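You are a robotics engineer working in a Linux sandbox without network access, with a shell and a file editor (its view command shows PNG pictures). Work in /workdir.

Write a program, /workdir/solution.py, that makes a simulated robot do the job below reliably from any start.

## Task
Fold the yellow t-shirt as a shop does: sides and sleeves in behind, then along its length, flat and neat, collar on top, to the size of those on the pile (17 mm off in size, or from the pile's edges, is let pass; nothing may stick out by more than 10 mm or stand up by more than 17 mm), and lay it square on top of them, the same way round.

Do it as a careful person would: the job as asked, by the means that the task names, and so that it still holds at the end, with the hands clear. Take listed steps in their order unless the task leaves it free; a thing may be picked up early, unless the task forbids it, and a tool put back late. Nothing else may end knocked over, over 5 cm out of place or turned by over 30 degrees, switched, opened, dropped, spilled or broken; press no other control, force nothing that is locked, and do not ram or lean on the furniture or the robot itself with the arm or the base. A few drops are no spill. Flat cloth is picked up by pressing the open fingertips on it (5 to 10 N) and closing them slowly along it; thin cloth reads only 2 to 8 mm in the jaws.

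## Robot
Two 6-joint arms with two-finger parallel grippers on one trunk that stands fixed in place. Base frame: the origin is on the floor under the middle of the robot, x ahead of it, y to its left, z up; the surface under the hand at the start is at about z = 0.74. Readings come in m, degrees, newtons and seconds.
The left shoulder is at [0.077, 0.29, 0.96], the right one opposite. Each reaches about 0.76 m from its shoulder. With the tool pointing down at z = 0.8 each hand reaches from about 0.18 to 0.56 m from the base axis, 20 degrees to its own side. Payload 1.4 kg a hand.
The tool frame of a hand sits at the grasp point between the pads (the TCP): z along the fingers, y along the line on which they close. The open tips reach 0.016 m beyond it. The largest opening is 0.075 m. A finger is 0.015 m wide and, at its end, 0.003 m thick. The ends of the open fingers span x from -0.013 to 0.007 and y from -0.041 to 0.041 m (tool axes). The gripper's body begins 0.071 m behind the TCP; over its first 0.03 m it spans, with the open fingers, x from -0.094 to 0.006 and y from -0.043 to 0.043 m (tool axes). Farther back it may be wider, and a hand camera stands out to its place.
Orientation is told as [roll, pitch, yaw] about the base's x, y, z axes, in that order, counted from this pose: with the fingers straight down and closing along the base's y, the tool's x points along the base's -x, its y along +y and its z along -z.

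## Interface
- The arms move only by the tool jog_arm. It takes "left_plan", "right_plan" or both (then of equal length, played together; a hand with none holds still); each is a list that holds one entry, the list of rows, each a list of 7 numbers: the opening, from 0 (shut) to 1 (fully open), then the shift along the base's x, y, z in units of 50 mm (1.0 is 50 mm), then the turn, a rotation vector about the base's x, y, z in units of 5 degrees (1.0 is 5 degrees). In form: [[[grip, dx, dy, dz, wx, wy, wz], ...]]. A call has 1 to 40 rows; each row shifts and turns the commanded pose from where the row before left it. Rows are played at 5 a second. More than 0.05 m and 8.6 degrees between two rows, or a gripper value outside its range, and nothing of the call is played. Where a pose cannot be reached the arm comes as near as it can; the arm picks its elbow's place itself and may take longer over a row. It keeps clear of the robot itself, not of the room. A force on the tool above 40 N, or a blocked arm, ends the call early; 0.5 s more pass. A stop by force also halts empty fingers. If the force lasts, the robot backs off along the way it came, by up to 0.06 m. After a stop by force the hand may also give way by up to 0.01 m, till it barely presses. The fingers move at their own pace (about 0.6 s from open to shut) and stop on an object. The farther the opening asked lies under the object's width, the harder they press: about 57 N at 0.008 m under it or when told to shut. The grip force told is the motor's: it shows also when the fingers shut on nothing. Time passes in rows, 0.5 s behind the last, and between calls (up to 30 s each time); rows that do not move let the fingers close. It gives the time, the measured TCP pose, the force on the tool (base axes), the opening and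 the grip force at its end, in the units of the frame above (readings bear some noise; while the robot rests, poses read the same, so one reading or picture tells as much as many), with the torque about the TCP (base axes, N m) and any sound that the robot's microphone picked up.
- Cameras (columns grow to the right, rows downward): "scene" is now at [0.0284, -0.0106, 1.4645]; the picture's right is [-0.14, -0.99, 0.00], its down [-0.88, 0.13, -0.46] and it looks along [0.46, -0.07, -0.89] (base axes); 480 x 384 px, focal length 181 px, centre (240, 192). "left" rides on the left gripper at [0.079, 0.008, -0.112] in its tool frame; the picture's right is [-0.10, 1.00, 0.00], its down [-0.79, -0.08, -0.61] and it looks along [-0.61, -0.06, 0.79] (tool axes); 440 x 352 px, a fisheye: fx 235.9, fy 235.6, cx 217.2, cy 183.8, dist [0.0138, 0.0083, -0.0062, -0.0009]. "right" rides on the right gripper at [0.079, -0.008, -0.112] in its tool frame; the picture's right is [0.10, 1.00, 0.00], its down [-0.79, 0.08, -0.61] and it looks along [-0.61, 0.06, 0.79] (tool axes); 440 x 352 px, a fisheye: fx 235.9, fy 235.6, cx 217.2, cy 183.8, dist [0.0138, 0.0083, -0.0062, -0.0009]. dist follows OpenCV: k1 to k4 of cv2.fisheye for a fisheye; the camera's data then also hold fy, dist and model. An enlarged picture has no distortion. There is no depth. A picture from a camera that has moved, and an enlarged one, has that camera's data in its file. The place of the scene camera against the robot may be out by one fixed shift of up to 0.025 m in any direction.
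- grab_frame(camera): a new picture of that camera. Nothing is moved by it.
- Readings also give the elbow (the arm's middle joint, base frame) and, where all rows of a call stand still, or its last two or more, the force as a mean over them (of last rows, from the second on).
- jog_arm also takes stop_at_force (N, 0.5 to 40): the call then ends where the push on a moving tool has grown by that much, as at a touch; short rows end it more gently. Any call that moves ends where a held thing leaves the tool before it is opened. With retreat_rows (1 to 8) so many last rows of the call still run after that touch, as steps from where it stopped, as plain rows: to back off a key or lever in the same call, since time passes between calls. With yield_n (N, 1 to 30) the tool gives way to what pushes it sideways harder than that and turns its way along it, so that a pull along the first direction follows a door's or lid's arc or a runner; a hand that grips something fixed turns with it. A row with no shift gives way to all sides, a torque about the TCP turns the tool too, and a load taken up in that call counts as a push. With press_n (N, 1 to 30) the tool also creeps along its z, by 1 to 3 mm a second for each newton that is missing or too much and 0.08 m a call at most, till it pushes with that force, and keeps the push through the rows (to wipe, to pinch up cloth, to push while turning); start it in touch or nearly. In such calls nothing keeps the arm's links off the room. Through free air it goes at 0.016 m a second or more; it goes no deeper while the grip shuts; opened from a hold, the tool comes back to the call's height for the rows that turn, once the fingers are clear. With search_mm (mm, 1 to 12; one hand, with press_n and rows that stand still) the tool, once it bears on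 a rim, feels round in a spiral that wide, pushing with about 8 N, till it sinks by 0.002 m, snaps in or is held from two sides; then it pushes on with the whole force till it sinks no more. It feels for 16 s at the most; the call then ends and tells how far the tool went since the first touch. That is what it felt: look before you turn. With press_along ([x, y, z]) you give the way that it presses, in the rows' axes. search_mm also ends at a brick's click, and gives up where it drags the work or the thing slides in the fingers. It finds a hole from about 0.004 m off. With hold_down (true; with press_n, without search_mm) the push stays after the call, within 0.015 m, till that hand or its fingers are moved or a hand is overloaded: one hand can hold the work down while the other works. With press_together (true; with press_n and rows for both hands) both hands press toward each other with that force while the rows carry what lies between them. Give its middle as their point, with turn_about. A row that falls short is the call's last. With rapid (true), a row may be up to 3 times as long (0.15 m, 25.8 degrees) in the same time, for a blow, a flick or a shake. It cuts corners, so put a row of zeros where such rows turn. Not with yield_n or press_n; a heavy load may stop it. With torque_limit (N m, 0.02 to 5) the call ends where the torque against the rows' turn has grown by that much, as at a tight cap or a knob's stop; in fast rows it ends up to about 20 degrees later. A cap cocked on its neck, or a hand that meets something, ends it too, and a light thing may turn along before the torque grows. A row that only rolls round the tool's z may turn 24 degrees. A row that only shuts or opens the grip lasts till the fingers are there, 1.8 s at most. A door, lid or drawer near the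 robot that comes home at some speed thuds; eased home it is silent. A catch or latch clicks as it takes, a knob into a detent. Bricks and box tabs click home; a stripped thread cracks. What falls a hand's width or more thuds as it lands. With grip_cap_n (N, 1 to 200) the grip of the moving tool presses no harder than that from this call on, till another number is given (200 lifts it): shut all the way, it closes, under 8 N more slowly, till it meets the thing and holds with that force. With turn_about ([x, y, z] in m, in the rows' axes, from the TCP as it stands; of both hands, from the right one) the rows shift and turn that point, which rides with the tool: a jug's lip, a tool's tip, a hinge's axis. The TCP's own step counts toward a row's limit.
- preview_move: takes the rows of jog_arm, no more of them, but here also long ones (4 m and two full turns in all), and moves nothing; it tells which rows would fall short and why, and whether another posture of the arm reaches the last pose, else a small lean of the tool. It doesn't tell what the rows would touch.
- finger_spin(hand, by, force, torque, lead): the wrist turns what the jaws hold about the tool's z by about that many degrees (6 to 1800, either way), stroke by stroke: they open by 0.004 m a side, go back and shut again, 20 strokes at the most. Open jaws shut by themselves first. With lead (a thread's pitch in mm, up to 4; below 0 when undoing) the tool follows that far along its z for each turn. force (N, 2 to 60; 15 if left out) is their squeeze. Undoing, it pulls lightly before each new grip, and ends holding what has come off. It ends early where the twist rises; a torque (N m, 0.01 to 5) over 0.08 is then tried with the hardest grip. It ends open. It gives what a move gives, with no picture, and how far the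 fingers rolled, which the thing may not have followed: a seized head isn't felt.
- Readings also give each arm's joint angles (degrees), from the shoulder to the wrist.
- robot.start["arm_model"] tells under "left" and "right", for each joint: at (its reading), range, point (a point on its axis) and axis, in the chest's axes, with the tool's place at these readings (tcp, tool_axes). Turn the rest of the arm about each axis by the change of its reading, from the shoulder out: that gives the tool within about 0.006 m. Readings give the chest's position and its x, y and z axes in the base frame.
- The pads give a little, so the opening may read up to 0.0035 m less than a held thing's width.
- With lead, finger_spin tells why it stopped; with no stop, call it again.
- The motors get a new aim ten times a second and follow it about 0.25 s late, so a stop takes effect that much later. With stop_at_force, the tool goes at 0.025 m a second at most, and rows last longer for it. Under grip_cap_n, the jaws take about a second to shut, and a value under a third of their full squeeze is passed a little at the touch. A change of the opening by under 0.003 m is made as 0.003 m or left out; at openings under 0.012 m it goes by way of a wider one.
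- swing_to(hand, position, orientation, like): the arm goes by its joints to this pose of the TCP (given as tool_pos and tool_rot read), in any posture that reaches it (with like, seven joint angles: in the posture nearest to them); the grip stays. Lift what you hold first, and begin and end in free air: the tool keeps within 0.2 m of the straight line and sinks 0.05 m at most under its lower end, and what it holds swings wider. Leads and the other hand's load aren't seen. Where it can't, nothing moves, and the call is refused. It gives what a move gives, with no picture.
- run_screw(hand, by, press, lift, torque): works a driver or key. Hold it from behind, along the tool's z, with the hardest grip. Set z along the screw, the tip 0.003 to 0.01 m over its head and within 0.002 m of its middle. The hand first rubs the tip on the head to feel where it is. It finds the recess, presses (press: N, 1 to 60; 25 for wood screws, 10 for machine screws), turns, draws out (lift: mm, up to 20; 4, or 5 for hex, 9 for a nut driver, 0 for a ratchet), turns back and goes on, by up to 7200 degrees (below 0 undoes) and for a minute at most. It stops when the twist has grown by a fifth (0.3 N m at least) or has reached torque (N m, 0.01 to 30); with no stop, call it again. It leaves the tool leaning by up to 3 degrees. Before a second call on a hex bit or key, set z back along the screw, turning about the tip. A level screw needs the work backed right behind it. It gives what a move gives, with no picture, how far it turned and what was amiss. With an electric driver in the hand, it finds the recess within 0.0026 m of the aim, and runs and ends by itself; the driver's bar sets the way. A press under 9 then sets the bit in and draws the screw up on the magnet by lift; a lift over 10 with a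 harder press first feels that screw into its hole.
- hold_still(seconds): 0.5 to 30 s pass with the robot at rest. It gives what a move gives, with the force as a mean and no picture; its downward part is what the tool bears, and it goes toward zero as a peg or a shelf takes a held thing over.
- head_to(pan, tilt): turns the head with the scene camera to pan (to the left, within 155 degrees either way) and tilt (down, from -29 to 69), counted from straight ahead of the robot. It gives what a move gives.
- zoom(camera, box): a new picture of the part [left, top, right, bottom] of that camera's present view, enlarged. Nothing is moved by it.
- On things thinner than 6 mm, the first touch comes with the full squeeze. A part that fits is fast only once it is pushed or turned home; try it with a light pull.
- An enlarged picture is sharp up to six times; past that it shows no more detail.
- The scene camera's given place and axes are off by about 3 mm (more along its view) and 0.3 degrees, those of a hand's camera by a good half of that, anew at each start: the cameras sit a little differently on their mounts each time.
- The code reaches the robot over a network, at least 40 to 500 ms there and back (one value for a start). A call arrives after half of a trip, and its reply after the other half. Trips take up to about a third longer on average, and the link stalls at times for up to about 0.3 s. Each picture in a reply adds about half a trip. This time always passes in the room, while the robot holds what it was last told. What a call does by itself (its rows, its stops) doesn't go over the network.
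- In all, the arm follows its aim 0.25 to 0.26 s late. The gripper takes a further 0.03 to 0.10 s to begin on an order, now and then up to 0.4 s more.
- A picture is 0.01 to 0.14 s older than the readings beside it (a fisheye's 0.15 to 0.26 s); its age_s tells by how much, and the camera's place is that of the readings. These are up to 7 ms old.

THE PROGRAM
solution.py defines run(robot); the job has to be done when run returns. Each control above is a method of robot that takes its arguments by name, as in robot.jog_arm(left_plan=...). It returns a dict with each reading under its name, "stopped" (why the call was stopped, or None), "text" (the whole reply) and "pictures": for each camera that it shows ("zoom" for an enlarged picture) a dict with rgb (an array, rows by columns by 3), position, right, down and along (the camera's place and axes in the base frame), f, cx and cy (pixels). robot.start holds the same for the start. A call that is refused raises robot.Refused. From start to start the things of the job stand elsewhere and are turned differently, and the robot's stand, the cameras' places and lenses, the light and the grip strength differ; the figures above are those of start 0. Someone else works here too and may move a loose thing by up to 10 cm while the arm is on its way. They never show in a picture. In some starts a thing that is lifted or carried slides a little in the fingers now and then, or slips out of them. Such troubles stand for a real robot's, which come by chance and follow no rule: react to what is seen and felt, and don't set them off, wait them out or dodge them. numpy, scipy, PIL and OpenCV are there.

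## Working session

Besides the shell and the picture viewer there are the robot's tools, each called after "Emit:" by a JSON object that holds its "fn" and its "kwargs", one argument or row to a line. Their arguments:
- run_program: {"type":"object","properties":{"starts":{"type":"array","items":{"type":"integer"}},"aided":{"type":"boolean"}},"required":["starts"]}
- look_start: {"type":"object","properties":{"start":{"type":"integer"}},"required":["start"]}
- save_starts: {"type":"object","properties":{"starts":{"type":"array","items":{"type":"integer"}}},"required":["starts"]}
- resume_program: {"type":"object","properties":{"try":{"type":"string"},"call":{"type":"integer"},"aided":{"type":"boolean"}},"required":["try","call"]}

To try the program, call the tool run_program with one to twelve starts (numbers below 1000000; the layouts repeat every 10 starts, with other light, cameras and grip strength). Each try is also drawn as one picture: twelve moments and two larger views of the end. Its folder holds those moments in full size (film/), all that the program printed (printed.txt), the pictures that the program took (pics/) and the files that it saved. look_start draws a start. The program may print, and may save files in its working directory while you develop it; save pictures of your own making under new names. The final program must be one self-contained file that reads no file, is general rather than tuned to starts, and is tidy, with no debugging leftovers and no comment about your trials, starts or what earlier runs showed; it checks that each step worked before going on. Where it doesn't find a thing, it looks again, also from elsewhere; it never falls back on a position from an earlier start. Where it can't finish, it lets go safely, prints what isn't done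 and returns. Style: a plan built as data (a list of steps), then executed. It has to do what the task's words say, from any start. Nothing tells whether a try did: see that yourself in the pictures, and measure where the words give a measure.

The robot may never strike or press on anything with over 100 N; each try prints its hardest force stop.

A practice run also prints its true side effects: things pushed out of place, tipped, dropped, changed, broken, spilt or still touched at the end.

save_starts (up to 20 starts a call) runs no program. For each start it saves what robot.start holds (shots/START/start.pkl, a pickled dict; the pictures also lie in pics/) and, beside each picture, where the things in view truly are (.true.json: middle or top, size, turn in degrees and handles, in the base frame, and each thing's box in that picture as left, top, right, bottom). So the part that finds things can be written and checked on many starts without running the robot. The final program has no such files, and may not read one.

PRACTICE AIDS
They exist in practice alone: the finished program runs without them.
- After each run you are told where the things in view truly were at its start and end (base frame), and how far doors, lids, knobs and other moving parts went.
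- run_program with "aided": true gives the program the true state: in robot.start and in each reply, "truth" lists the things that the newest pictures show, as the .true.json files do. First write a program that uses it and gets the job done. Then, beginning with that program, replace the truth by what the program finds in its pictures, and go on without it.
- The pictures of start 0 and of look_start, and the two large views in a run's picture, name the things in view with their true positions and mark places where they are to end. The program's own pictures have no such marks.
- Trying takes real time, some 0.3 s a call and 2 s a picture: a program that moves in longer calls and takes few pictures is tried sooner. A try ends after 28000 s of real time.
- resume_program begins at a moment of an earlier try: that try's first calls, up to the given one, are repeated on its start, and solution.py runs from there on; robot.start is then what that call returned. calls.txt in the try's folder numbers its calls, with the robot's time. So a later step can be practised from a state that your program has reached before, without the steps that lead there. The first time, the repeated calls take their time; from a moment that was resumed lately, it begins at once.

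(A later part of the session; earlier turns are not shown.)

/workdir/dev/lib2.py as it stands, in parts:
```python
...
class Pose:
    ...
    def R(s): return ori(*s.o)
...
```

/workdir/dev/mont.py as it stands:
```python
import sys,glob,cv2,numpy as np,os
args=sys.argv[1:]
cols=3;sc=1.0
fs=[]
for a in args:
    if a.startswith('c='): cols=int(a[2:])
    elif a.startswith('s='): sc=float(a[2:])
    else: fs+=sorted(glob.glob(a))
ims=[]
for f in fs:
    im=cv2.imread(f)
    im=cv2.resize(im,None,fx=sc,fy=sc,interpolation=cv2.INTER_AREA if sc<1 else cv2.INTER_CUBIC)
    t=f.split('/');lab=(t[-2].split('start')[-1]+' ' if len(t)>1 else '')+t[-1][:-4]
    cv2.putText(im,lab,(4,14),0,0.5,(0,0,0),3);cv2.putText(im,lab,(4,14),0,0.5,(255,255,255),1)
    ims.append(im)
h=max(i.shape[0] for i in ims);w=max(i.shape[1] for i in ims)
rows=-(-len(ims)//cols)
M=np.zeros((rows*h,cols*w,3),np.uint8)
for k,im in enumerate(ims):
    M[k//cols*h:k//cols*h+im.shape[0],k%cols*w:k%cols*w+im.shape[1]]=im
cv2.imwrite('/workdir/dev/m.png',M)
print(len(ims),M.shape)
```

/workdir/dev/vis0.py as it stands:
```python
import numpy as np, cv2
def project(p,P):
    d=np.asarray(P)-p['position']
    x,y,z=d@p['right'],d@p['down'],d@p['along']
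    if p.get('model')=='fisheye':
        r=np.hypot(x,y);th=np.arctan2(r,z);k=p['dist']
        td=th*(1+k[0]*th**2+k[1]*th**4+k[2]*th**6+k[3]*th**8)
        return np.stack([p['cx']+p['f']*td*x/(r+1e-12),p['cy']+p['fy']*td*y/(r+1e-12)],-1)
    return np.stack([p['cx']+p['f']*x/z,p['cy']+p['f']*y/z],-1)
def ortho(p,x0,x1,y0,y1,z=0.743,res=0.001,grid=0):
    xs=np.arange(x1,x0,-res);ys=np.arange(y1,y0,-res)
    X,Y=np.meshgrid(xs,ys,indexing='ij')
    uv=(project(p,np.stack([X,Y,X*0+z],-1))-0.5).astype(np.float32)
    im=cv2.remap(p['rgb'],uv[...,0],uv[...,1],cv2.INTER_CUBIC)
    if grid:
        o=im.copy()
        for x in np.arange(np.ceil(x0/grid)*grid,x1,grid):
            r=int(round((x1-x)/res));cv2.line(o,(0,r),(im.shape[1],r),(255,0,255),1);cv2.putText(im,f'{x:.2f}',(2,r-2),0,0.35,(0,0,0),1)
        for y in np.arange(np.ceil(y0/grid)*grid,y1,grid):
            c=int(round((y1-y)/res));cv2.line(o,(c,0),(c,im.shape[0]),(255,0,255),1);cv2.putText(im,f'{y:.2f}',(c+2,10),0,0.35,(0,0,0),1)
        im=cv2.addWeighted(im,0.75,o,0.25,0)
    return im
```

Emit:
{"fn": "run_program", "kwargs": {
  "starts": [4,14,24,34],
  "aided": true
}}

```text
start 4: the program ran to its end; ended at 36 s after 17 calls; force stops 0; side effects: none; picture: runs/008_start4/film.png
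truly, at the start (base frame, m): yellow t-shirt middle [0.497, 0.01, 0.742], its own corners (two of the hem, then the upper outer ends) [[0.29, -0.186, 0.742], [0.245, 0.144, 0.742], [0.577, 0.275, 0.743], [0.645, -0.225, 0.743]], the middle of its top edge [0.698, 0.037, 0.742], 100% lying open; folded green t-shirt middle [0.469, -0.4, 0.78], turned -98.0 degrees; folded blue t-shirt middle [0.479, -0.404, 0.759], turned -100.0 degrees
truly, at the end (base frame, m): yellow t-shirt middle [0.498, 0.049, 0.745], its own corners (two of the hem, then the upper outer ends) [[0.419, 0.273, 0.766], [0.613, 0.285, 0.742], [0.713, -0.058, 0.742], [0.479, -0.072, 0.758]], the middle of its top edge [0.467, -0.153, 0.742], 74% lying open; folded green t-shirt middle [0.469, -0.4, 0.78], turned -98.0 degrees; folded blue t-shirt middle [0.479, -0.404, 0.759], turned -100.0 degrees; linen board middle [0.475, -0.396, 0.744], turned -99.0 degrees

start 14: the program ran to its end; ended at 29 s after 17 calls; force stops 0; side effects: none; picture: runs/008_start14/film.png
truly, at the start (base frame, m): yellow t-shirt middle [0.497, 0.01, 0.742], its own corners (two of the hem, then the upper outer ends) [[0.29, -0.186, 0.742], [0.245, 0.144, 0.742], [0.577, 0.275, 0.743], [0.645, -0.225, 0.743]], the middle of its top edge [0.698, 0.037, 0.742], 100% lying open; folded green t-shirt middle [0.469, -0.4, 0.78], turned -98.0 degrees; folded blue t-shirt middle [0.479, -0.404, 0.759], turned -100.0 degrees; linen board middle [0.475, -0.396, 0.744], turned -99.0 degrees
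truly, at the end (base frame, m): yellow t-shirt middle [0.497, 0.05, 0.745], its own corners (two of the hem, then the upper outer ends) [[0.406, 0.269, 0.767], [0.616, 0.288, 0.742], [0.721, -0.053, 0.742], [0.49, -0.062, 0.755]], the middle of its top edge [0.474, -0.154, 0.742], 78% lying open; folded green t-shirt middle [0.469, -0.4, 0.78], turned -98.0 degrees; folded blue t-shirt middle [0.479, -0.404, 0.759], turned -100.0 degrees; linen board middle [0.475, -0.396, 0.744], turned -99.0 degrees

start 24: the program ran to its end; ended at 36 s after 17 calls; force stops 0; side effects: none; picture: runs/008_start24/film.png
truly, at the start (base frame, m): yellow t-shirt middle [0.497, 0.01, 0.742], its own corners (two of the hem, then the upper outer ends) [[0.29, -0.186, 0.742], [0.245, 0.144, 0.742], [0.577, 0.275, 0.743], [0.645, -0.225, 0.743]], the middle of its top edge [0.698, 0.037, 0.742], 100% lying open; folded green t-shirt middle [0.469, -0.4, 0.78], turned -98.0 degrees; folded blue t-shirt middle [0.479, -0.404, 0.759], turned -100.0 degrees; linen board middle [0.475, -0.396, 0.744], turned -99.0 degrees
truly, at the end (base frame, m): yellow t-shirt middle [0.49, 0.047, 0.745], its own corners (two of the hem, then the upper outer ends) [[0.406, 0.265, 0.76], [0.62, 0.284, 0.742], [0.72, -0.059, 0.742], [0.387, -0.09, 0.755]], the middle of its top edge [0.471, -0.156, 0.742], 80% lying open; folded green t-shirt middle [0.469, -0.4, 0.78], turned -98.0 degrees; folded blue t-shirt middle [0.479, -0.404, 0.759], turned -100.0 degrees; linen board middle [0.475, -0.396, 0.744], turned -99.0 degrees

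start 34: the program ran to its end; ended at 29 s after 17 calls; force stops 0; side effects: none; picture: runs/008_start34/film.png
truly, at the start (base frame, m): yellow t-shirt middle [0.497, 0.01, 0.742], its own corners (two of the hem, then the upper outer ends) [[0.29, -0.186, 0.742], [0.245, 0.144, 0.742], [0.577, 0.275, 0.743], [0.645, -0.225, 0.743]], the middle of its top edge [0.698, 0.037, 0.742], 100% lying open; folded green t-shirt middle [0.469, -0.4, 0.78], turned -98.0 degrees; folded blue t-shirt middle [0.479, -0.404, 0.759], turned -100.0 degrees; linen board middle [0.475, -0.396, 0.744], turned -99.0 degrees
truly, at the end (base frame, m): yellow t-shirt middle [0.495, 0.049, 0.745], its own corners (two of the hem, then the upper outer ends) [[0.422, 0.275, 0.756], [0.623, 0.282, 0.742], [0.715, -0.06, 0.742], [0.484, -0.073, 0.758]], the middle of its top edge [0.465, -0.154, 0.742], 77% lying open; folded green t-shirt middle [0.469, -0.4, 0.78], turned -98.0 degrees; folded blue t-shirt middle [0.479, -0.404, 0.759], turned -100.0 degrees; linen board middle [0.475, -0.396, 0.744], turned -99.0 degrees
```

```bash
cd /workdir; cut -c1-200 runs/008_start14/log.txt; grep -E "NOLEAN|IKFAIL|reach|STOP" runs/008*/log.txt | cut -c1-250; python3 dev/mont.py "runs/008*/0[34567]*.png" c=5 s=0.75
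```

```text
above   t=3.9 w=6 l p=[0.343 0.09  0.768] o=[30.  0.  0.] ln=0 err=[-1.4  0.9 -1.8] F=[0.6, 1.4, 1.8] op=0.0 gf=40.8
above   t=3.9 w=6 r p=[ 0.58  -0.09   0.768] o=[55.  0.  0.] ln=18 err=[ 3.1 -0.1  0.9] F=[-5.1, -2.1, 1.0] op=0.0 gf=44.3
slide   t=10.0 w=58 l p=[0.579 0.178 0.803] o=[-72.   0.   0.] ln=9 err=[-0.7  1.2  0.4] F=[-1.4, 1.3, -3.1] op=0.0 gf=40.0
slide   t=10.0 w=58 r p=[ 0.355 -0.017  0.803] o=[-47.   0.   0.] ln=17 err=[1.2 0.3 0.5] F=[-0.9, -2.0, -2.7] op=0.0 gf=44.5
   truth turned {'centre': [0.475, 0.047, 0.742], 'top_z': 0.748, 'own_corners': [[0.3, 0.269, 0.742], [0.632, 0.278, 0.742], [0.732, -0.044, 0.742], [0.231, -0.083, 0.742]], 'lies_open': 1.0, 'neck':
above   t=15.2 w=66 l p=[0.31  0.24  0.767] o=[-87.   0.   0.] ln=6 err=[-2.   1.  -0.8] F=[-2.1, 0.9, 2.6] op=0.045 gf=0.0
above   t=15.2 w=66 r p=[ 0.256 -0.07   0.767] o=[93.  0.  0.] ln=0 err=[-2.1 -0.8 -1.4] F=[0.8, 2.0, 2.5] op=0.045 gf=0.1
pinch   t=18.1 w=94 l p=[0.33  0.241 0.742] o=[-87.   0.   0.] ln=0 err=[-8.1 -0.4 -1.8] F=[-4.5, 0.1, 5.6] op=0.0029 gf=58.1
pinch   t=18.1 w=94 r p=[ 0.276 -0.069  0.742] o=[93.  0.  0.] ln=0 err=[-6.8 -3.   0.2] F=[-4.1, -2.1, 7.9] op=0.0032 gf=58.4
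   truth pl {'centre': [0.466, 0.047, 0.743], 'top_z': 0.76, 'own_corners': [[0.318, 0.263, 0.745], [0.615, 0.289, 0.742], [0.723, -0.052, 0.742], [0.271, -0.08, 0.74]], 'lies_open': 1.0, 'neck': [0.4
   truth pr {'centre': [0.466, 0.047, 0.743], 'top_z': 0.76, 'own_corners': [[0.319, 0.264, 0.744], [0.615, 0.289, 0.742], [0.723, -0.052, 0.742], [0.271, -0.08, 0.74]], 'lies_open': 1.0, 'neck': [0.4
fold1   t=20.4 w=142 l p=[0.369 0.243 0.775] o=[-87.   0.  18.] ln=0 err=[-3.1  0.6  0.1] F=[1.6, -0.6, -4.1] op=0.0029 gf=58.1
fold1   t=20.4 w=142 r p=[ 0.385 -0.063  0.824] o=[ 93.   0. -18.] ln=0 err=[-1.1 -0.4 -3.1] F=[-5.5, -5.4, -0.2] op=0.0032 gf=58.1
   truth mid {'centre': [0.48, 0.049, 0.751], 'top_z': 0.832, 'own_corners': [[0.354, 0.263, 0.774], [0.616, 0.288, 0.742], [0.723, -0.052, 0.742], [0.383, -0.069, 0.812]], 'lies_open': 0.86, 'neck': 
fold2   t=22.6 w=175 l p=[0.406 0.245 0.753] o=[-87.   0.  35.] ln=0 err=[-2.8  1.4 -1.5] F=[1.0, -0.5, 4.2] op=0.0029 gf=57.5
fold2   t=22.6 w=175 r p=[ 0.492 -0.058  0.753] o=[ 93.   0. -35.] ln=0 err=[0.6 0.3 2.2] F=[-0.1, -0.2, 3.5] op=0.0032 gf=58.5
   truth el {'centre': [0.499, 0.05, 0.745], 'top_z': 0.766, 'own_corners': [[0.395, 0.265, 0.749], [0.616, 0.288, 0.742], [0.723, -0.052, 0.742], [0.491, -0.062, 0.747]], 'lies_open': 0.77, 'neck': [
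   truth er {'centre': [0.499, 0.05, 0.745], 'top_z': 0.766, 'own_corners': [[0.396, 0.266, 0.749], [0.616, 0.288, 0.742], [0.723, -0.052, 0.742], [0.491, -0.062, 0.747]], 'lies_open': 0.77, 'neck': [
open    t=25.2 w=202 l p=[0.426 0.245 0.813] o=[-87.   0.  35.] ln=0 err=[-0.8  0.2  1.4] F=[0.4, 0.3, -4.8] op=0.023 gf=0.0
open    t=25.2 w=202 r p=[ 0.512 -0.058  0.813] o=[ 93.   0. -35.] ln=0 err=[ 0.3  0.6 -1.3] F=[-1.1, -0.8, -2.6] op=0.022 gf=0.1
park    t=29.0 w=208 l p=[0.25 0.46 0.9 ] o=[0. 0. 0.] ln=0 err=[-1.  -0.2 -0.8] F=[-1.1, -1.9, -0.4] op=0.023 gf=0.0
park    t=29.0 w=208 r p=[ 0.25 -0.46  0.9 ] o=[0. 0. 0.] ln=0 err=[-0.6  0.2 -2.2] F=[-7.1, 2.9, -3.0] op=0.022 gf=0.0
   truth done {'centre': [0.497, 0.05, 0.745], 'top_z': 0.769, 'own_corners': [[0.406, 0.269, 0.767], [0.616, 0.288, 0.742], [0.721, -0.053, 0.742], [0.49, -0.062, 0.755]], 'lies_open': 0.78, 'neck': 
20 (1152, 1800, 3)
```

View /workdir/dev/m.png

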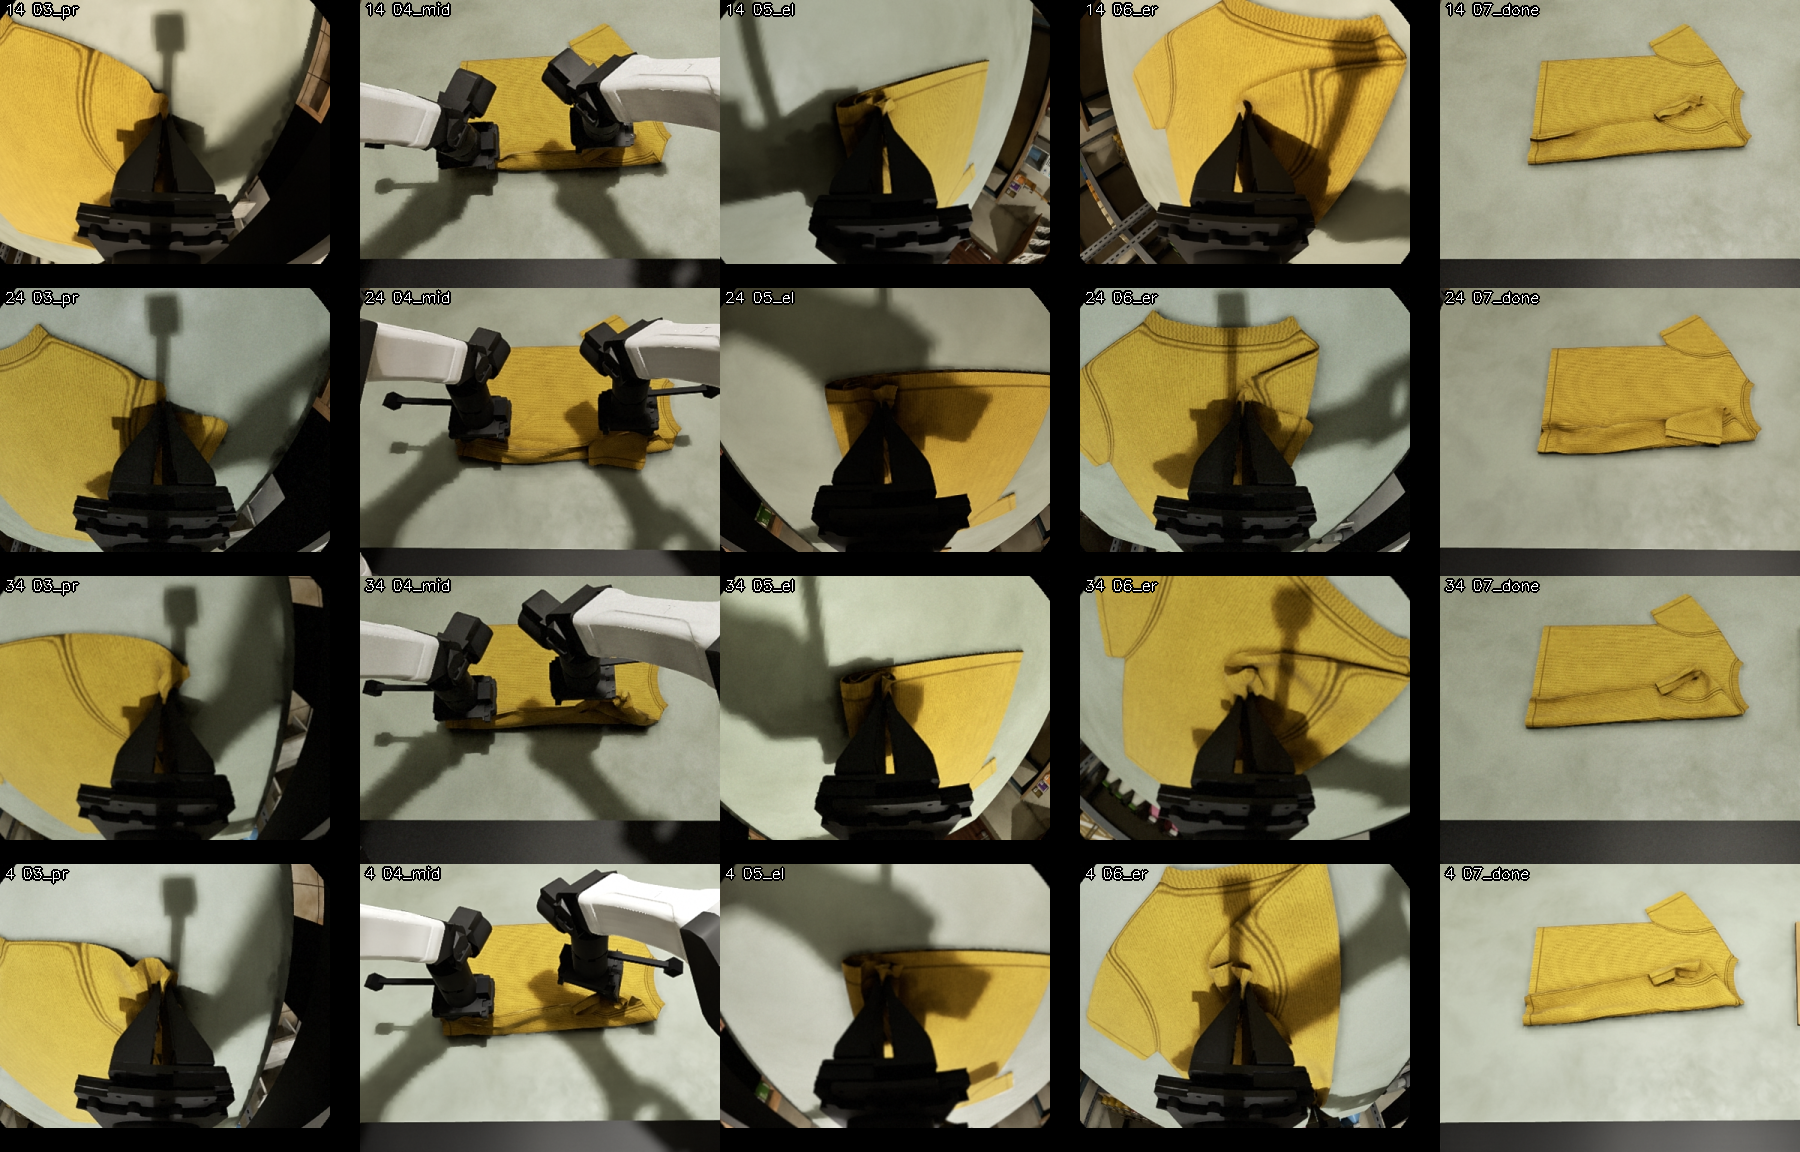

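```bash
cd /workdir; cat > dev/om.py <<'E'
# ortho montage, centred on the yellow blob: om.py glob... c= r=res w= h=
import sys,glob,cv2,numpy as np,pickle
sys.path.insert(0,'/workdir/dev')
from vis0 import *
o=dict(c=2,r=0.0007,w=0.56,h=0.42,z=0.748,g=0.05);fs=[]
for a in sys.argv[1:]:
    if a[1]=='=': o[a[0]]=float(a[2:])
    else: fs+=sorted(glob.glob(a))
ims=[]
for f in fs:
    p=pickle.load(open(f,'rb'))[0]
    im=ortho(p,0.1,0.85,-0.65,0.55,z=o['z'],res=0.004).astype(float)
    m=((im[...,2]<0.5*im[...,1])&(im[...,0]>im[...,1])&(im[...,0]>50)).astype(np.uint8)
    c=max(cv2.findContours(m,0,1)[0],key=cv2.contourArea);x,y,w,h=cv2.boundingRect(c)
    cx=0.85-(y+h/2)*.004;cy=0.55-(x+w/2)*.004
    im=ortho(p,cx-o['h']/2,cx+o['h']/2,cy-o['w']/2,cy+o['w']/2,z=o['z'],res=o['r'],grid=o['g'])[...,::-1].copy()
    t=f.split('/');lab=t[-2].split('start')[-1]+' '+t[-1][:-4]
    cv2.putText(im,lab,(30,28),0,0.6,(0,0,0),3);cv2.putText(im,lab,(30,28),0,0.6,(255,255,255),1)
    ims.append(im)
cols=int(o['c']);h=max(i.shape[0] for i in ims);w=max(i.shape[1] for i in ims)
M=np.zeros((-(-len(ims)//cols)*h,cols*w,3),np.uint8)
for k,im in enumerate(ims): M[k//cols*h:k//cols*h+im.shape[0],k%cols*w:k%cols*w+im.shape[1]]=im
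cv2.imwrite('/workdir/dev/m.png',M);print(M.shape)
E
python3 dev/om.py "runs/008*/07*.pkl"
```

```text
(1200, 1602, 3)
```

View /workdir/dev/m.png

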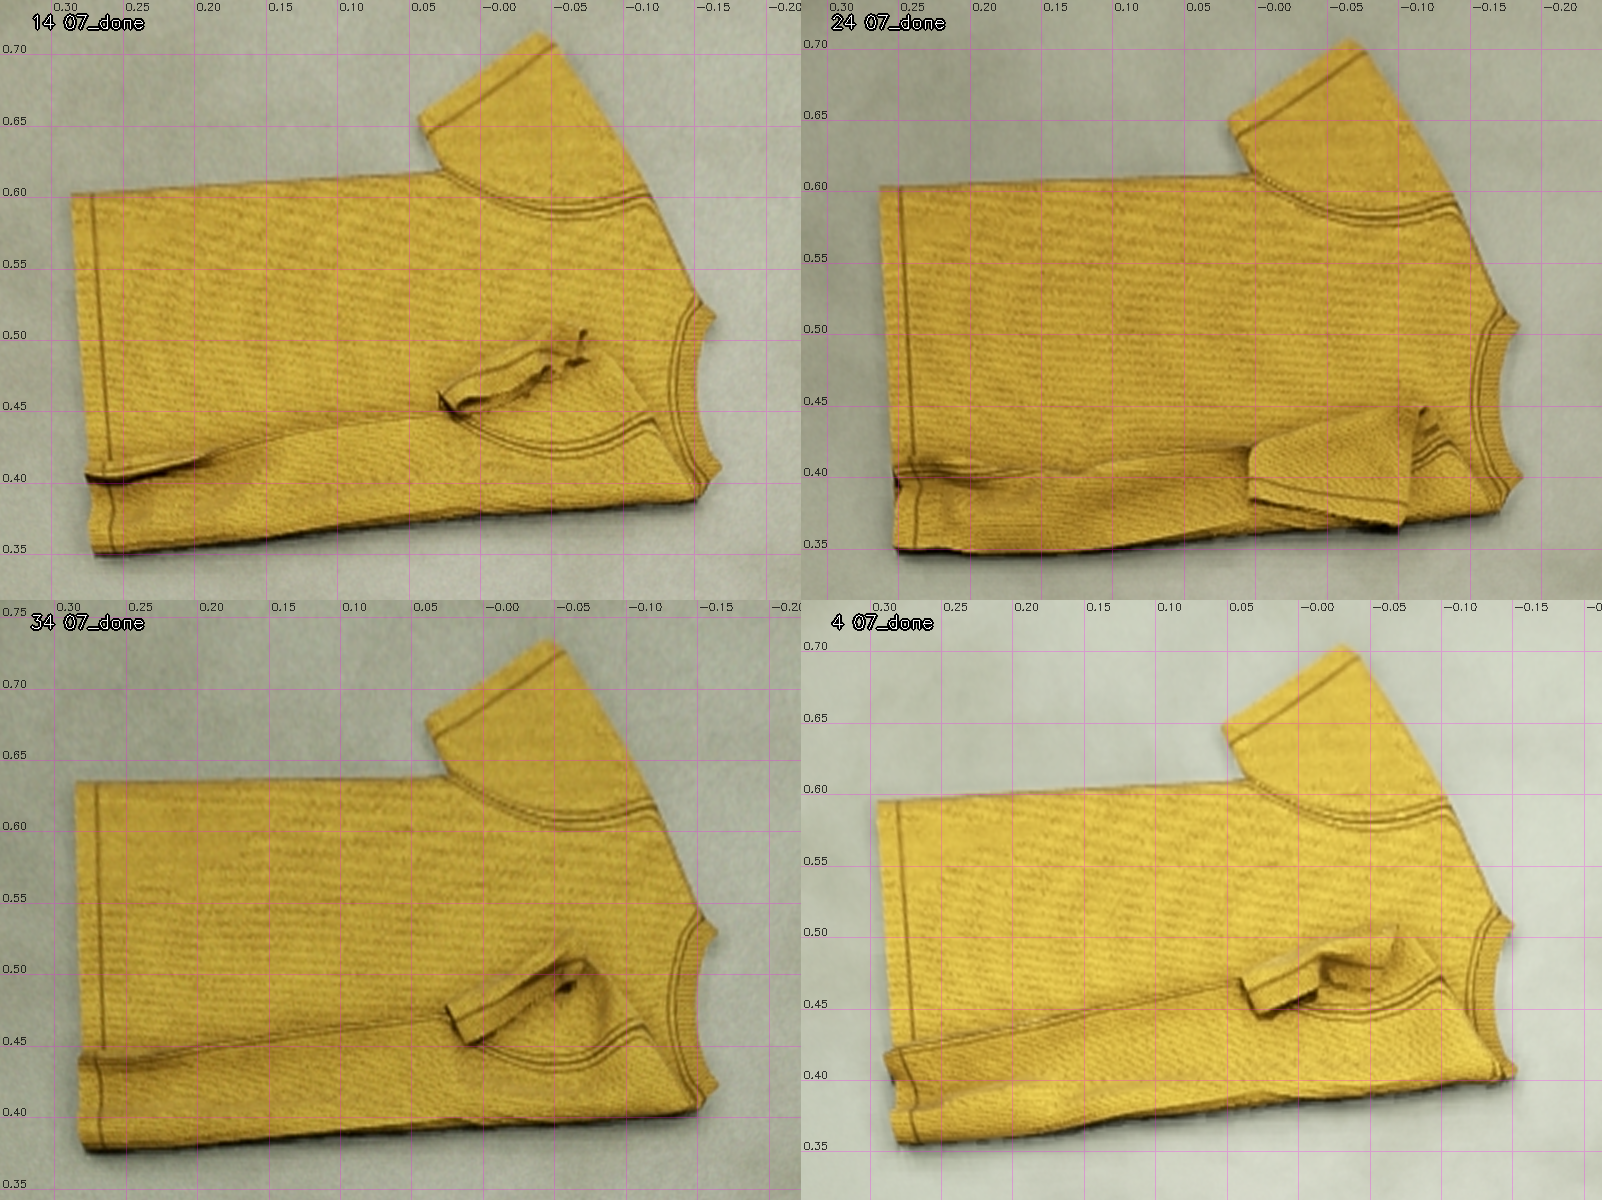

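```bash
cd /workdir
cat > dev/col.py <<'E'
import sys;sys.path.insert(0,'/workdir/dev')
from vis0 import *
import pickle,json
np.set_printoptions(precision=2,suppress=True,linewidth=200)
out={k:[] for k in('yellow','green','board','table')}
rng=np.random.default_rng(0)
for i in range(20):
    s=pickle.load(open(f'shots/{i}/start.pkl','rb'))
    T={t['name']:t for t in json.load(open(f'shots/{i%10 if i%10 not in(4,) else 14}/pics/000_scene.true.json'))['things']}
    C=np.array(T['yellow t-shirt']['own_corners'])
    P={'yellow':rng.dirichlet([2]*4,300)@C}
    def box(t,uv,z):
        a=np.radians(t['yaw']);R=np.array([[np.cos(a),-np.sin(a)],[np.sin(a),np.cos(a)]])
        return np.c_[uv@R.T+t['centre'][:2],np.full(len(uv),z)]
    P['green']=box(T['folded green t-shirt'],rng.uniform(-.06,.06,(100,2)),.79)
    P['table']=np.c_[rng.uniform(.3,.8,200),rng.uniform(.42,.55,200),np.full(200,.74)]
    for c,p in s['pictures'].items():
        f=cv2.GaussianBlur(p['rgb'].astype(np.float32),(0,0),0.8)
        for k,W in P.items():
            uv=project(p,W).astype(int);ok=(uv[:,0]>0)&(uv[:,0]<f.shape[1])&(uv[:,1]>0)&(uv[:,1]<f.shape[0])
            v=f[uv[ok,1],uv[ok,0]];v=v[v.max(1)>60] if len(v) else v
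            if len(v)>20:
                m=np.median(v,0);out[k].append([m[0]/m[1],m[2]/m[1],m[1]])
        if c=='scene':
            m=(f[...,0]>1.15*f[...,1])&(f[...,2]>.5*f[...,1])&(f[...,2]<.8*f[...,1])&(f[...,1]>90)
            x0,y0,x1,y1=T['linen board']['box']
            if i<10 and m[y0:y1,x0:x1].sum()>20:
                m=np.median(f[y0:y1,x0:x1][m[y0:y1,x0:x1]],0);out['board'].append([m[0]/m[1],m[2]/m[1],m[1]])
for k,v in out.items(): print(k,len(v),'R/G,B/G,G');print(np.percentile(v,[0,5,50,95,100],axis=0).T)
E
python3 dev/col.py
```

```text
yellow 60 R/G,B/G,G
[[  1.09   1.12   1.18   1.24   1.3 ]
 [  0.34   0.35   0.38   0.44   0.47]
 [138.02 148.7  176.72 203.62 217.57]]
green 46 R/G,B/G,G
[[  0.48   0.49   0.54   0.64   0.68]
 [  0.48   0.5    0.54   0.62   0.62]
 [ 93.96 112.01 135.49 164.32 175.12]]
board 10 R/G,B/G,G
[[  1.18   1.19   1.21   1.24   1.24]
 [  0.63   0.64   0.65   0.67   0.68]
 [124.02 126.93 136.95 154.33 162.46]]
table 60 R/G,B/G,G
[[  0.92   0.94   0.99   1.03   1.07]
 [  0.83   0.84   0.89   0.94   0.97]
 [138.25 157.48 180.59 205.35 216.78]]
```

```bash
cd /workdir; ls; ls dev; cat dev/arm1.py; cat dev/lib2.py
```

```text
dev
pics
runs
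shots
solution.py
start0
__pycache__
an1.py
an2.py
an3.py
arm0.py
arm1.py
col.py
kin.py
lib0.py
lib1.py
lib2.py
m.png
mont.py
om.py
vis0.py
import numpy as np
from scipy.spatial.transform import Rotation as Rot
UPPER=0.264; FORE=np.hypot(.245,.06); BEND=np.arctan2(.06,.245); WRIST=.074; HAND=np.array([.044,0,.1824])
def Rx(t): c,s=np.cos(t),np.sin(t); return np.array([[1,0,0],[0,c,-s],[0,s,c]])
def Ry(t): c,s=np.cos(t),np.sin(t); return np.array([[c,0,s],[0,1,0],[-s,0,c]])
def Rz(t): c,s=np.cos(t),np.sin(t); return np.array([[c,-s,0],[s,c,0],[0,0,1]])
def fk(sg,q):
    """q: azimuth, shoulder, elbow, wrist pitch, wrist roll, spin (all right-handed, zero: upper arm up, forearm level, tool down)"""
    A=Rz(q[0]);P0=np.array([.06,.3*sg,.96]);P1=P0+A@[.02,0,0]
    B=A@Ry(q[1]);P2=P1+B@[0,0,UPPER]
    C=B@Ry(q[2]);P3=P2+C@[.245,0,.06]
    D=C@Ry(q[3]);P4=P3-D@[0,0,WRIST]
    E=D@Rx(q[4]);R=E@Rz(q[5]);p=P4-R@HAND
    X=np.array([[0,0,1],A[:,1],A[:,1],A[:,1],D[:,0],E[:,2]]);P=np.array([P0,P1,P2,P3,P4,P4])
    return p,R,np.cross(X,p-P).T,P
def ik(sg,p,R):
    W=p+R@HAND-[.06,.3*sg,.96]
    az=np.arctan2(W[1],W[0]);M=Rz(-az)@R
    pitch=np.arctan2(M[0,2],M[2,2]);roll=-np.arcsin(M[1,2]);spin=np.arctan2(M[1,0],M[1,1])
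    r=np.hypot(W[0],W[1])-.02+WRIST*np.sin(pitch);z=W[2]+WRIST*np.cos(pitch)
    d=np.hypot(r,z)
    c=(d*d-UPPER**2-FORE**2)/(2*UPPER*FORE);k=np.arccos(np.clip(c,-1,1))
    sh=np.arctan2(r,z)-np.arctan2(FORE*np.sin(k),UPPER+FORE*np.cos(k))
    el=k-np.pi/2+BEND
    return np.array([az,sh,el,pitch-sh-el,roll,spin]),d
def lean(sg,p,R,reach=.506,wmax=np.radians(83)):
    """smallest outward lean that brings the pose within comfortable reach"""
    az=np.arctan2(p[1]-.3*sg,p[0]-.06)
    def at(a): return Rz(az)@Ry(-a)@Rz(-az)@R
    def ok(a):
        q,d=ik(sg,p,at(a));return d<=reach and q[3]<=wmax
    if ok(0): return R,0.
    lo,hi=0.,None
    for a in np.radians(np.arange(5,76,5)):
        if ok(a): hi=a;break
        lo=a
    if hi is None: raise ValueError(f'out of reach {p}')
    for i in range(10):
        m=(lo+hi)/2
        lo,hi=(lo,m) if ok(m) else (m,hi)
    return at(hi),np.degrees(hi)
if __name__=='__main__':
    import pickle,glob
    L=pickle.load(open('/workdir/runs/006_start0/log.pkl','rb'))
    for tag,T,r in L[::9]:
        for h,sg in(('left',1),('right',-1)):
            R=Rot.from_euler('xyz',r[h+'_tool_rot'],degrees=True).as_matrix();p=np.array(r[h+'_tool_pos'])-R@[0,0,.016]
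            q,d=ik(sg,p,R);p2,R2,_,_=fk(sg,q)
            print(h,np.round(np.degrees(q),1),r[h+'_joint angles'],round(d,3),np.abs(p2-p).max()<1e-9,np.abs(R2-R).max()<1e-9)
import numpy as np, pickle, time, cv2, os, re
from scipy.spatial.transform import Rotation as Rot
from vis0 import *
from arm1 import *
H=('left','right')
KJ=np.array([80,80,80,10,10,10.]); FR=np.radians([.2,.85,.55,.55,.55,.45])
def ori(yaw,pitch=0,roll=0):
    return (Rot.from_euler('z',yaw,degrees=True)*Rot.from_euler('x',roll,degrees=True)*Rot.from_euler('y',-pitch,degrees=True)).as_matrix()
def rv(R): return Rot.from_matrix(R).as_rotvec()
def variant(): return int(re.search(r'start(\d+)',os.getcwd()).group(1))
LOG=None
def log(*a):
    global LOG
    if LOG is None: LOG=open('log.txt','w')
    print(*a,file=LOG,flush=True)
class Pose:
    def __init__(s,p,o=(0,0,0),g=0.,f=0.): s.p=np.array(p,float);s.o=np.array(list(o)+[0]*(3-len(o)),float);s.g=g;s.f=f
    def but(s,**k):
        n=Pose(k.get('p',s.p),k.get('o',s.o),k.get('g',s.g),k.get('f',s.f))
        if 'd' in k: n.p=n.p+k['d']
        if 'z' in k: n.p[2]=k['z']
        return n
    def mix(s,t,a): return Pose(s.p+(t.p-s.p)*a,s.o+(t.o-s.o)*a,s.g+(t.g-s.g)*a,s.f+(t.f-s.f)*a)
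    @property
    def R(s): return ori(*s.o)
BODY=np.array([[x,y,z] for x,y,z in [(-.08,.045,.085),(-.08,-.045,.085),(.094,.045,.085),(.094,-.045,.085),(-.006,.045,.085),(-.006,-.045,.085)][2:]]+[[-.1,y,z] for y in(-.022,.022) for z in(.108,.148)]+[[.044+x,y,.2] for x,y in((.04,0),(-.04,0),(0,.04),(0,-.04))])
class Hand:
    def __init__(s,start,h):
        s.h=h; s.sg=1 if h=='left' else -1; s.sync(start)
    def sync(s,r):
        h=s.h
        s.cR=Rot.from_euler('xyz',r[h+'_tool_rot'],degrees=True).as_matrix();s.cp=np.array(r[h+'_tool_pos'])
        e=Rot.from_matrix(s.cR).as_euler('ZXY',degrees=True)
        s.pose=Pose(s.cp-s.cR@[0,0,.016],(e[0],-e[2],e[1]),0 if r[h+'_grasp_force']>5 else min(1,r[h+'_opening']/.075))
        s.q=ik(s.sg,s.pose.p,s.cR)[0]; s.slip=np.zeros(6)
    def margin(s,p,o):
        R=ori(*o); q,d=ik(s.sg,p,R)
        P=BODY@R.T+p
        c=min(np.maximum(P[:,0]-.185,P[:,2]-.865).min(),P[:,2].min()-.762)
        return min((.506-d)*1000,83-abs(np.degrees(q[3])),114-abs(np.degrees(q[5])),c*1000)
    def rows(s,W):
        out=[];s.leaned=0
        for w in W:
            R,a=lean(s.sg,w.p,w.R);s.leaned=max(s.leaned,a)
            q,d=ik(s.sg,w.p,R)
            s.slip=np.clip(s.slip+(q-s.q)/np.radians(.4),-1,1); s.q=q
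            Jm=fk(s.sg,q)[2]
            F=np.array([0,0,-w.f]) if np.isscalar(w.f) else w.f
            qc=q+FR*s.slip+Jm.T@F/KJ
            p,R,_,_=fk(s.sg,qc);p=p+R@[0,0,.016]
            out.append(np.r_[np.clip(w.g,0,1),(p-s.cp)/.05,np.degrees(rv(R@s.cR.T))/5]);s.cp,s.cR=p,R
        s.pose=W[-1]
        return np.array(out)
class B:
    def __init__(s,robot):
        s.r=robot; s.last=robot.start; s.a={h:Hand(robot.start,h) for h in H}
        s.n=0; s.t0=time.time(); s.cam=None; s.truth=robot.start.get('truth')
    def __getitem__(s,h): return s.a[h].pose
    def tip(s,h): return np.array(s.last[h+'_tool_pos'])-Rot.from_euler('xyz',s.last[h+'_tool_rot'],degrees=True).apply([0,0,0.016])
    def show(s,tag,hs=H):
        r=s.last
        for h in hs:
            log(f"{tag:7s} t={r['time_s']:.1f} w={time.time()-s.t0:.0f} {h[0]} p={np.round(s[h].p,3)} o={np.round(s[h].o)} ln={s.a[h].leaned:.0f} err={np.round((s.tip(h)-s[h].p)*1000,1)} F={r[h+'_ft_force']} op={r[h+'_opening']} gf={r[h+'_grasp_force']}"+(f" STOP={r['stopped']}" if r['stopped'] else ''))
        ex=[l for l in r['text'].split('\n') if not re.match(r'(time_s|left_|right_|chest|head|left joints|right joints)',l)]
        if ex: log('   ',ex)
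    def play(s,tag,T,**kw):
        R={h:s.a[h].rows(W) for h,W in T.items()}
        N=len(next(iter(R.values())));out={h:[] for h in R}
        for i in range(N):
            k=int(np.ceil(max(max(np.linalg.norm(r[i,1:4])/.98,np.linalg.norm(r[i,4:])/1.7,1e-3) for r in R.values())))
            for h,r in R.items(): out[h]+=[[float(r[i,0]),*map(float,r[i,1:]/k)]]*k
        for i in range(0,len(out[h]),40):
            s.last=s.r.jog_arm(**{h+'_plan':[r[i:i+40]] for h,r in out.items()},**kw)
            if s.last['stopped']: break
        s.show(tag,list(T))
        if s.last['stopped'] and 'now the measured' in s.last['text']:
            for h in T: s.a[h].sync(s.last)
    def go(s,tag,step=0.04,n=None,hold=0,kw={},**T):
        """each hand: a Pose or a list of Poses (equal length)"""
        T={h:(t if isinstance(t,list) else [t]) for h,t in T.items()}
        W={h:[] for h in T};cur={h:s[h] for h in T}
        for k in range(len(next(iter(T.values())))):
            st=step[k] if isinstance(step,list) else step
            N=(n[k] if isinstance(n,list) else n) or max(max(1,int(np.ceil(np.linalg.norm(t[k].p-cur[h].p)/st)),int(np.ceil(np.linalg.norm(t[k].o-cur[h].o)/7.5))) for h,t in T.items())
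            for h,t in T.items():
                W[h]+=[cur[h].mix(t[k],a) for a in np.arange(1,N+1)/N];cur[h]=t[k]
        for h in T: W[h]+=[cur[h]]*hold
        s.play(tag,W,**kw)
    def pic(s,name,box=None,cam='scene'):
        r=s.r.zoom(camera=cam,box=box) if box is not None else s.r.grab_frame(camera=cam)
        p=list(r['pictures'].values())[0]
        s.n+=1
        cv2.imwrite(f'{s.n:02d}_{name}.png',p['rgb'][...,::-1])
        pickle.dump((p,r.get('truth'),{k:v for k,v in s.last.items() if k not in('pictures','text')}),open(f'{s.n:02d}_{name}.pkl','wb'))
        for t in r.get('truth') or []:
            if 'yellow' in t['name']: s.shirt=t; log('   truth',name,{k:v for k,v in t.items() if k not in('name','corners')})
            if 'green' in t['name']: s.pile=t
        return p
    def look(s,name,c,half=0.3):
        if s.cam is None: s.cam=s.r.grab_frame(camera='scene')['pictures']['scene']
        uv=project(s.cam,np.array([[c[0]+a*half,c[1]+b*half,0.75] for a in(-1,1) for b in (-1,1)]))
        return s.pic(name,[float(x) for x in np.r_[uv.min(0),uv.max(0)]])
    def lean(s,h,p,yaw,roll=0):
        best=None
        for pitch in (0,5,-5,10,-10,15,-15,20,-20,25,-25,30,-30,35,40):
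            m=s.a[h].margin(np.array(p),(yaw,pitch,roll))
            if m>=0: return pitch
            if best is None or m>best[0]: best=(m,pitch)
        log('NOLEAN',h,p,yaw,roll,best);return best[1]
    def park(s):
        T={}
        for h,sg in(('left',1),('right',-1)):
            T[h]=[s[h].but(z=max(s[h].p[2],0.86),f=0),Pose([0.25,0.46*sg,0.9],(0,0),s[h].g)]
        s.go('park',step=0.048,**T)
class Frame:
    def __init__(s,o,th): s.o=np.array(o,float);s.th=th
    def __call__(s,u,v,z=None):
        c,n=np.cos(np.radians(s.th)),np.sin(np.radians(s.th))
        p=s.o+[(u-.225)*c-v*n,(u-.225)*n+v*c]
        return p if z is None else np.r_[p,z]
    def mix(s,t,a): return Frame(s.o+(t.o-s.o)*a,s.th+(t.th-s.th)*a)
def shirt_frame(t,near=0):
    c=np.array(t['own_corners'])[:,:2]; o=(c[0]+c[1])/2
    u=np.array(t['neck'][:2])-o;u/=np.linalg.norm(u)
    th=np.degrees(np.arctan2(u[1],u[0]))
    return Frame(o+u*.225,(th-near+180)%360-180+near)

def slide(b,F,keys,G,yaw0,f=3,step=.03,z=.743,over=True):
    keys=[F]+keys
    def at(Fr,h): return Pose(Fr(*G[h],z),(yaw0[h]+Fr.th-F.th,0),0,f)
    b.go('above',**{h:[at(F,h).but(z=z+.06,f=0),at(F,h).but(z=z+.025,f=0)] for h in G})
    W={h:[at(F,h).but(f=0,z=z+.012),at(F,h).but(f=0),at(F,h)] for h in G}
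    for A,C in zip(keys,keys[1:]):
        N=int(np.ceil(max(np.linalg.norm(A(*G[h])-C(*G[h])) for h in G)/step))
        for a in np.arange(1,N+1)/N:
            for h in G: W[h].append(at(A.mix(C,a),h))
    for h in G: e=W[h][-1];W[h]+=[e,e.but(f=0),e.but(f=0,z=z+.02),e.but(f=0,z=z+.06)]
    b.play('slide',W)
def pinch(b,G,op=.045,f=5,z=.742,n=6,fixed=1.0):
    """G: hand -> (inner finger xy, direction of the outer finger in degrees, yaw)"""
    A={};C={}
    for h,(xy,ang,yaw) in G.items():
        d=np.array([np.cos(np.radians(ang)),np.sin(np.radians(ang))])
        p=np.r_[xy+d*op/2,z];o=(yaw,b.lean(h,p,yaw))
        A[h]=Pose(p,o,op/.075,f);C[h]=Pose(np.r_[xy+d*(op/2-fixed*(op/2-.002)),z],o,0,f)
    b.go('above',**{h:[A[h].but(z=z+.06,f=0),A[h].but(z=z+.025,f=0)] for h in G})
    b.go('pinch',n=[2,2,n],hold=1,**{h:[A[h].but(f=0),A[h],C[h]] for h in G})
```

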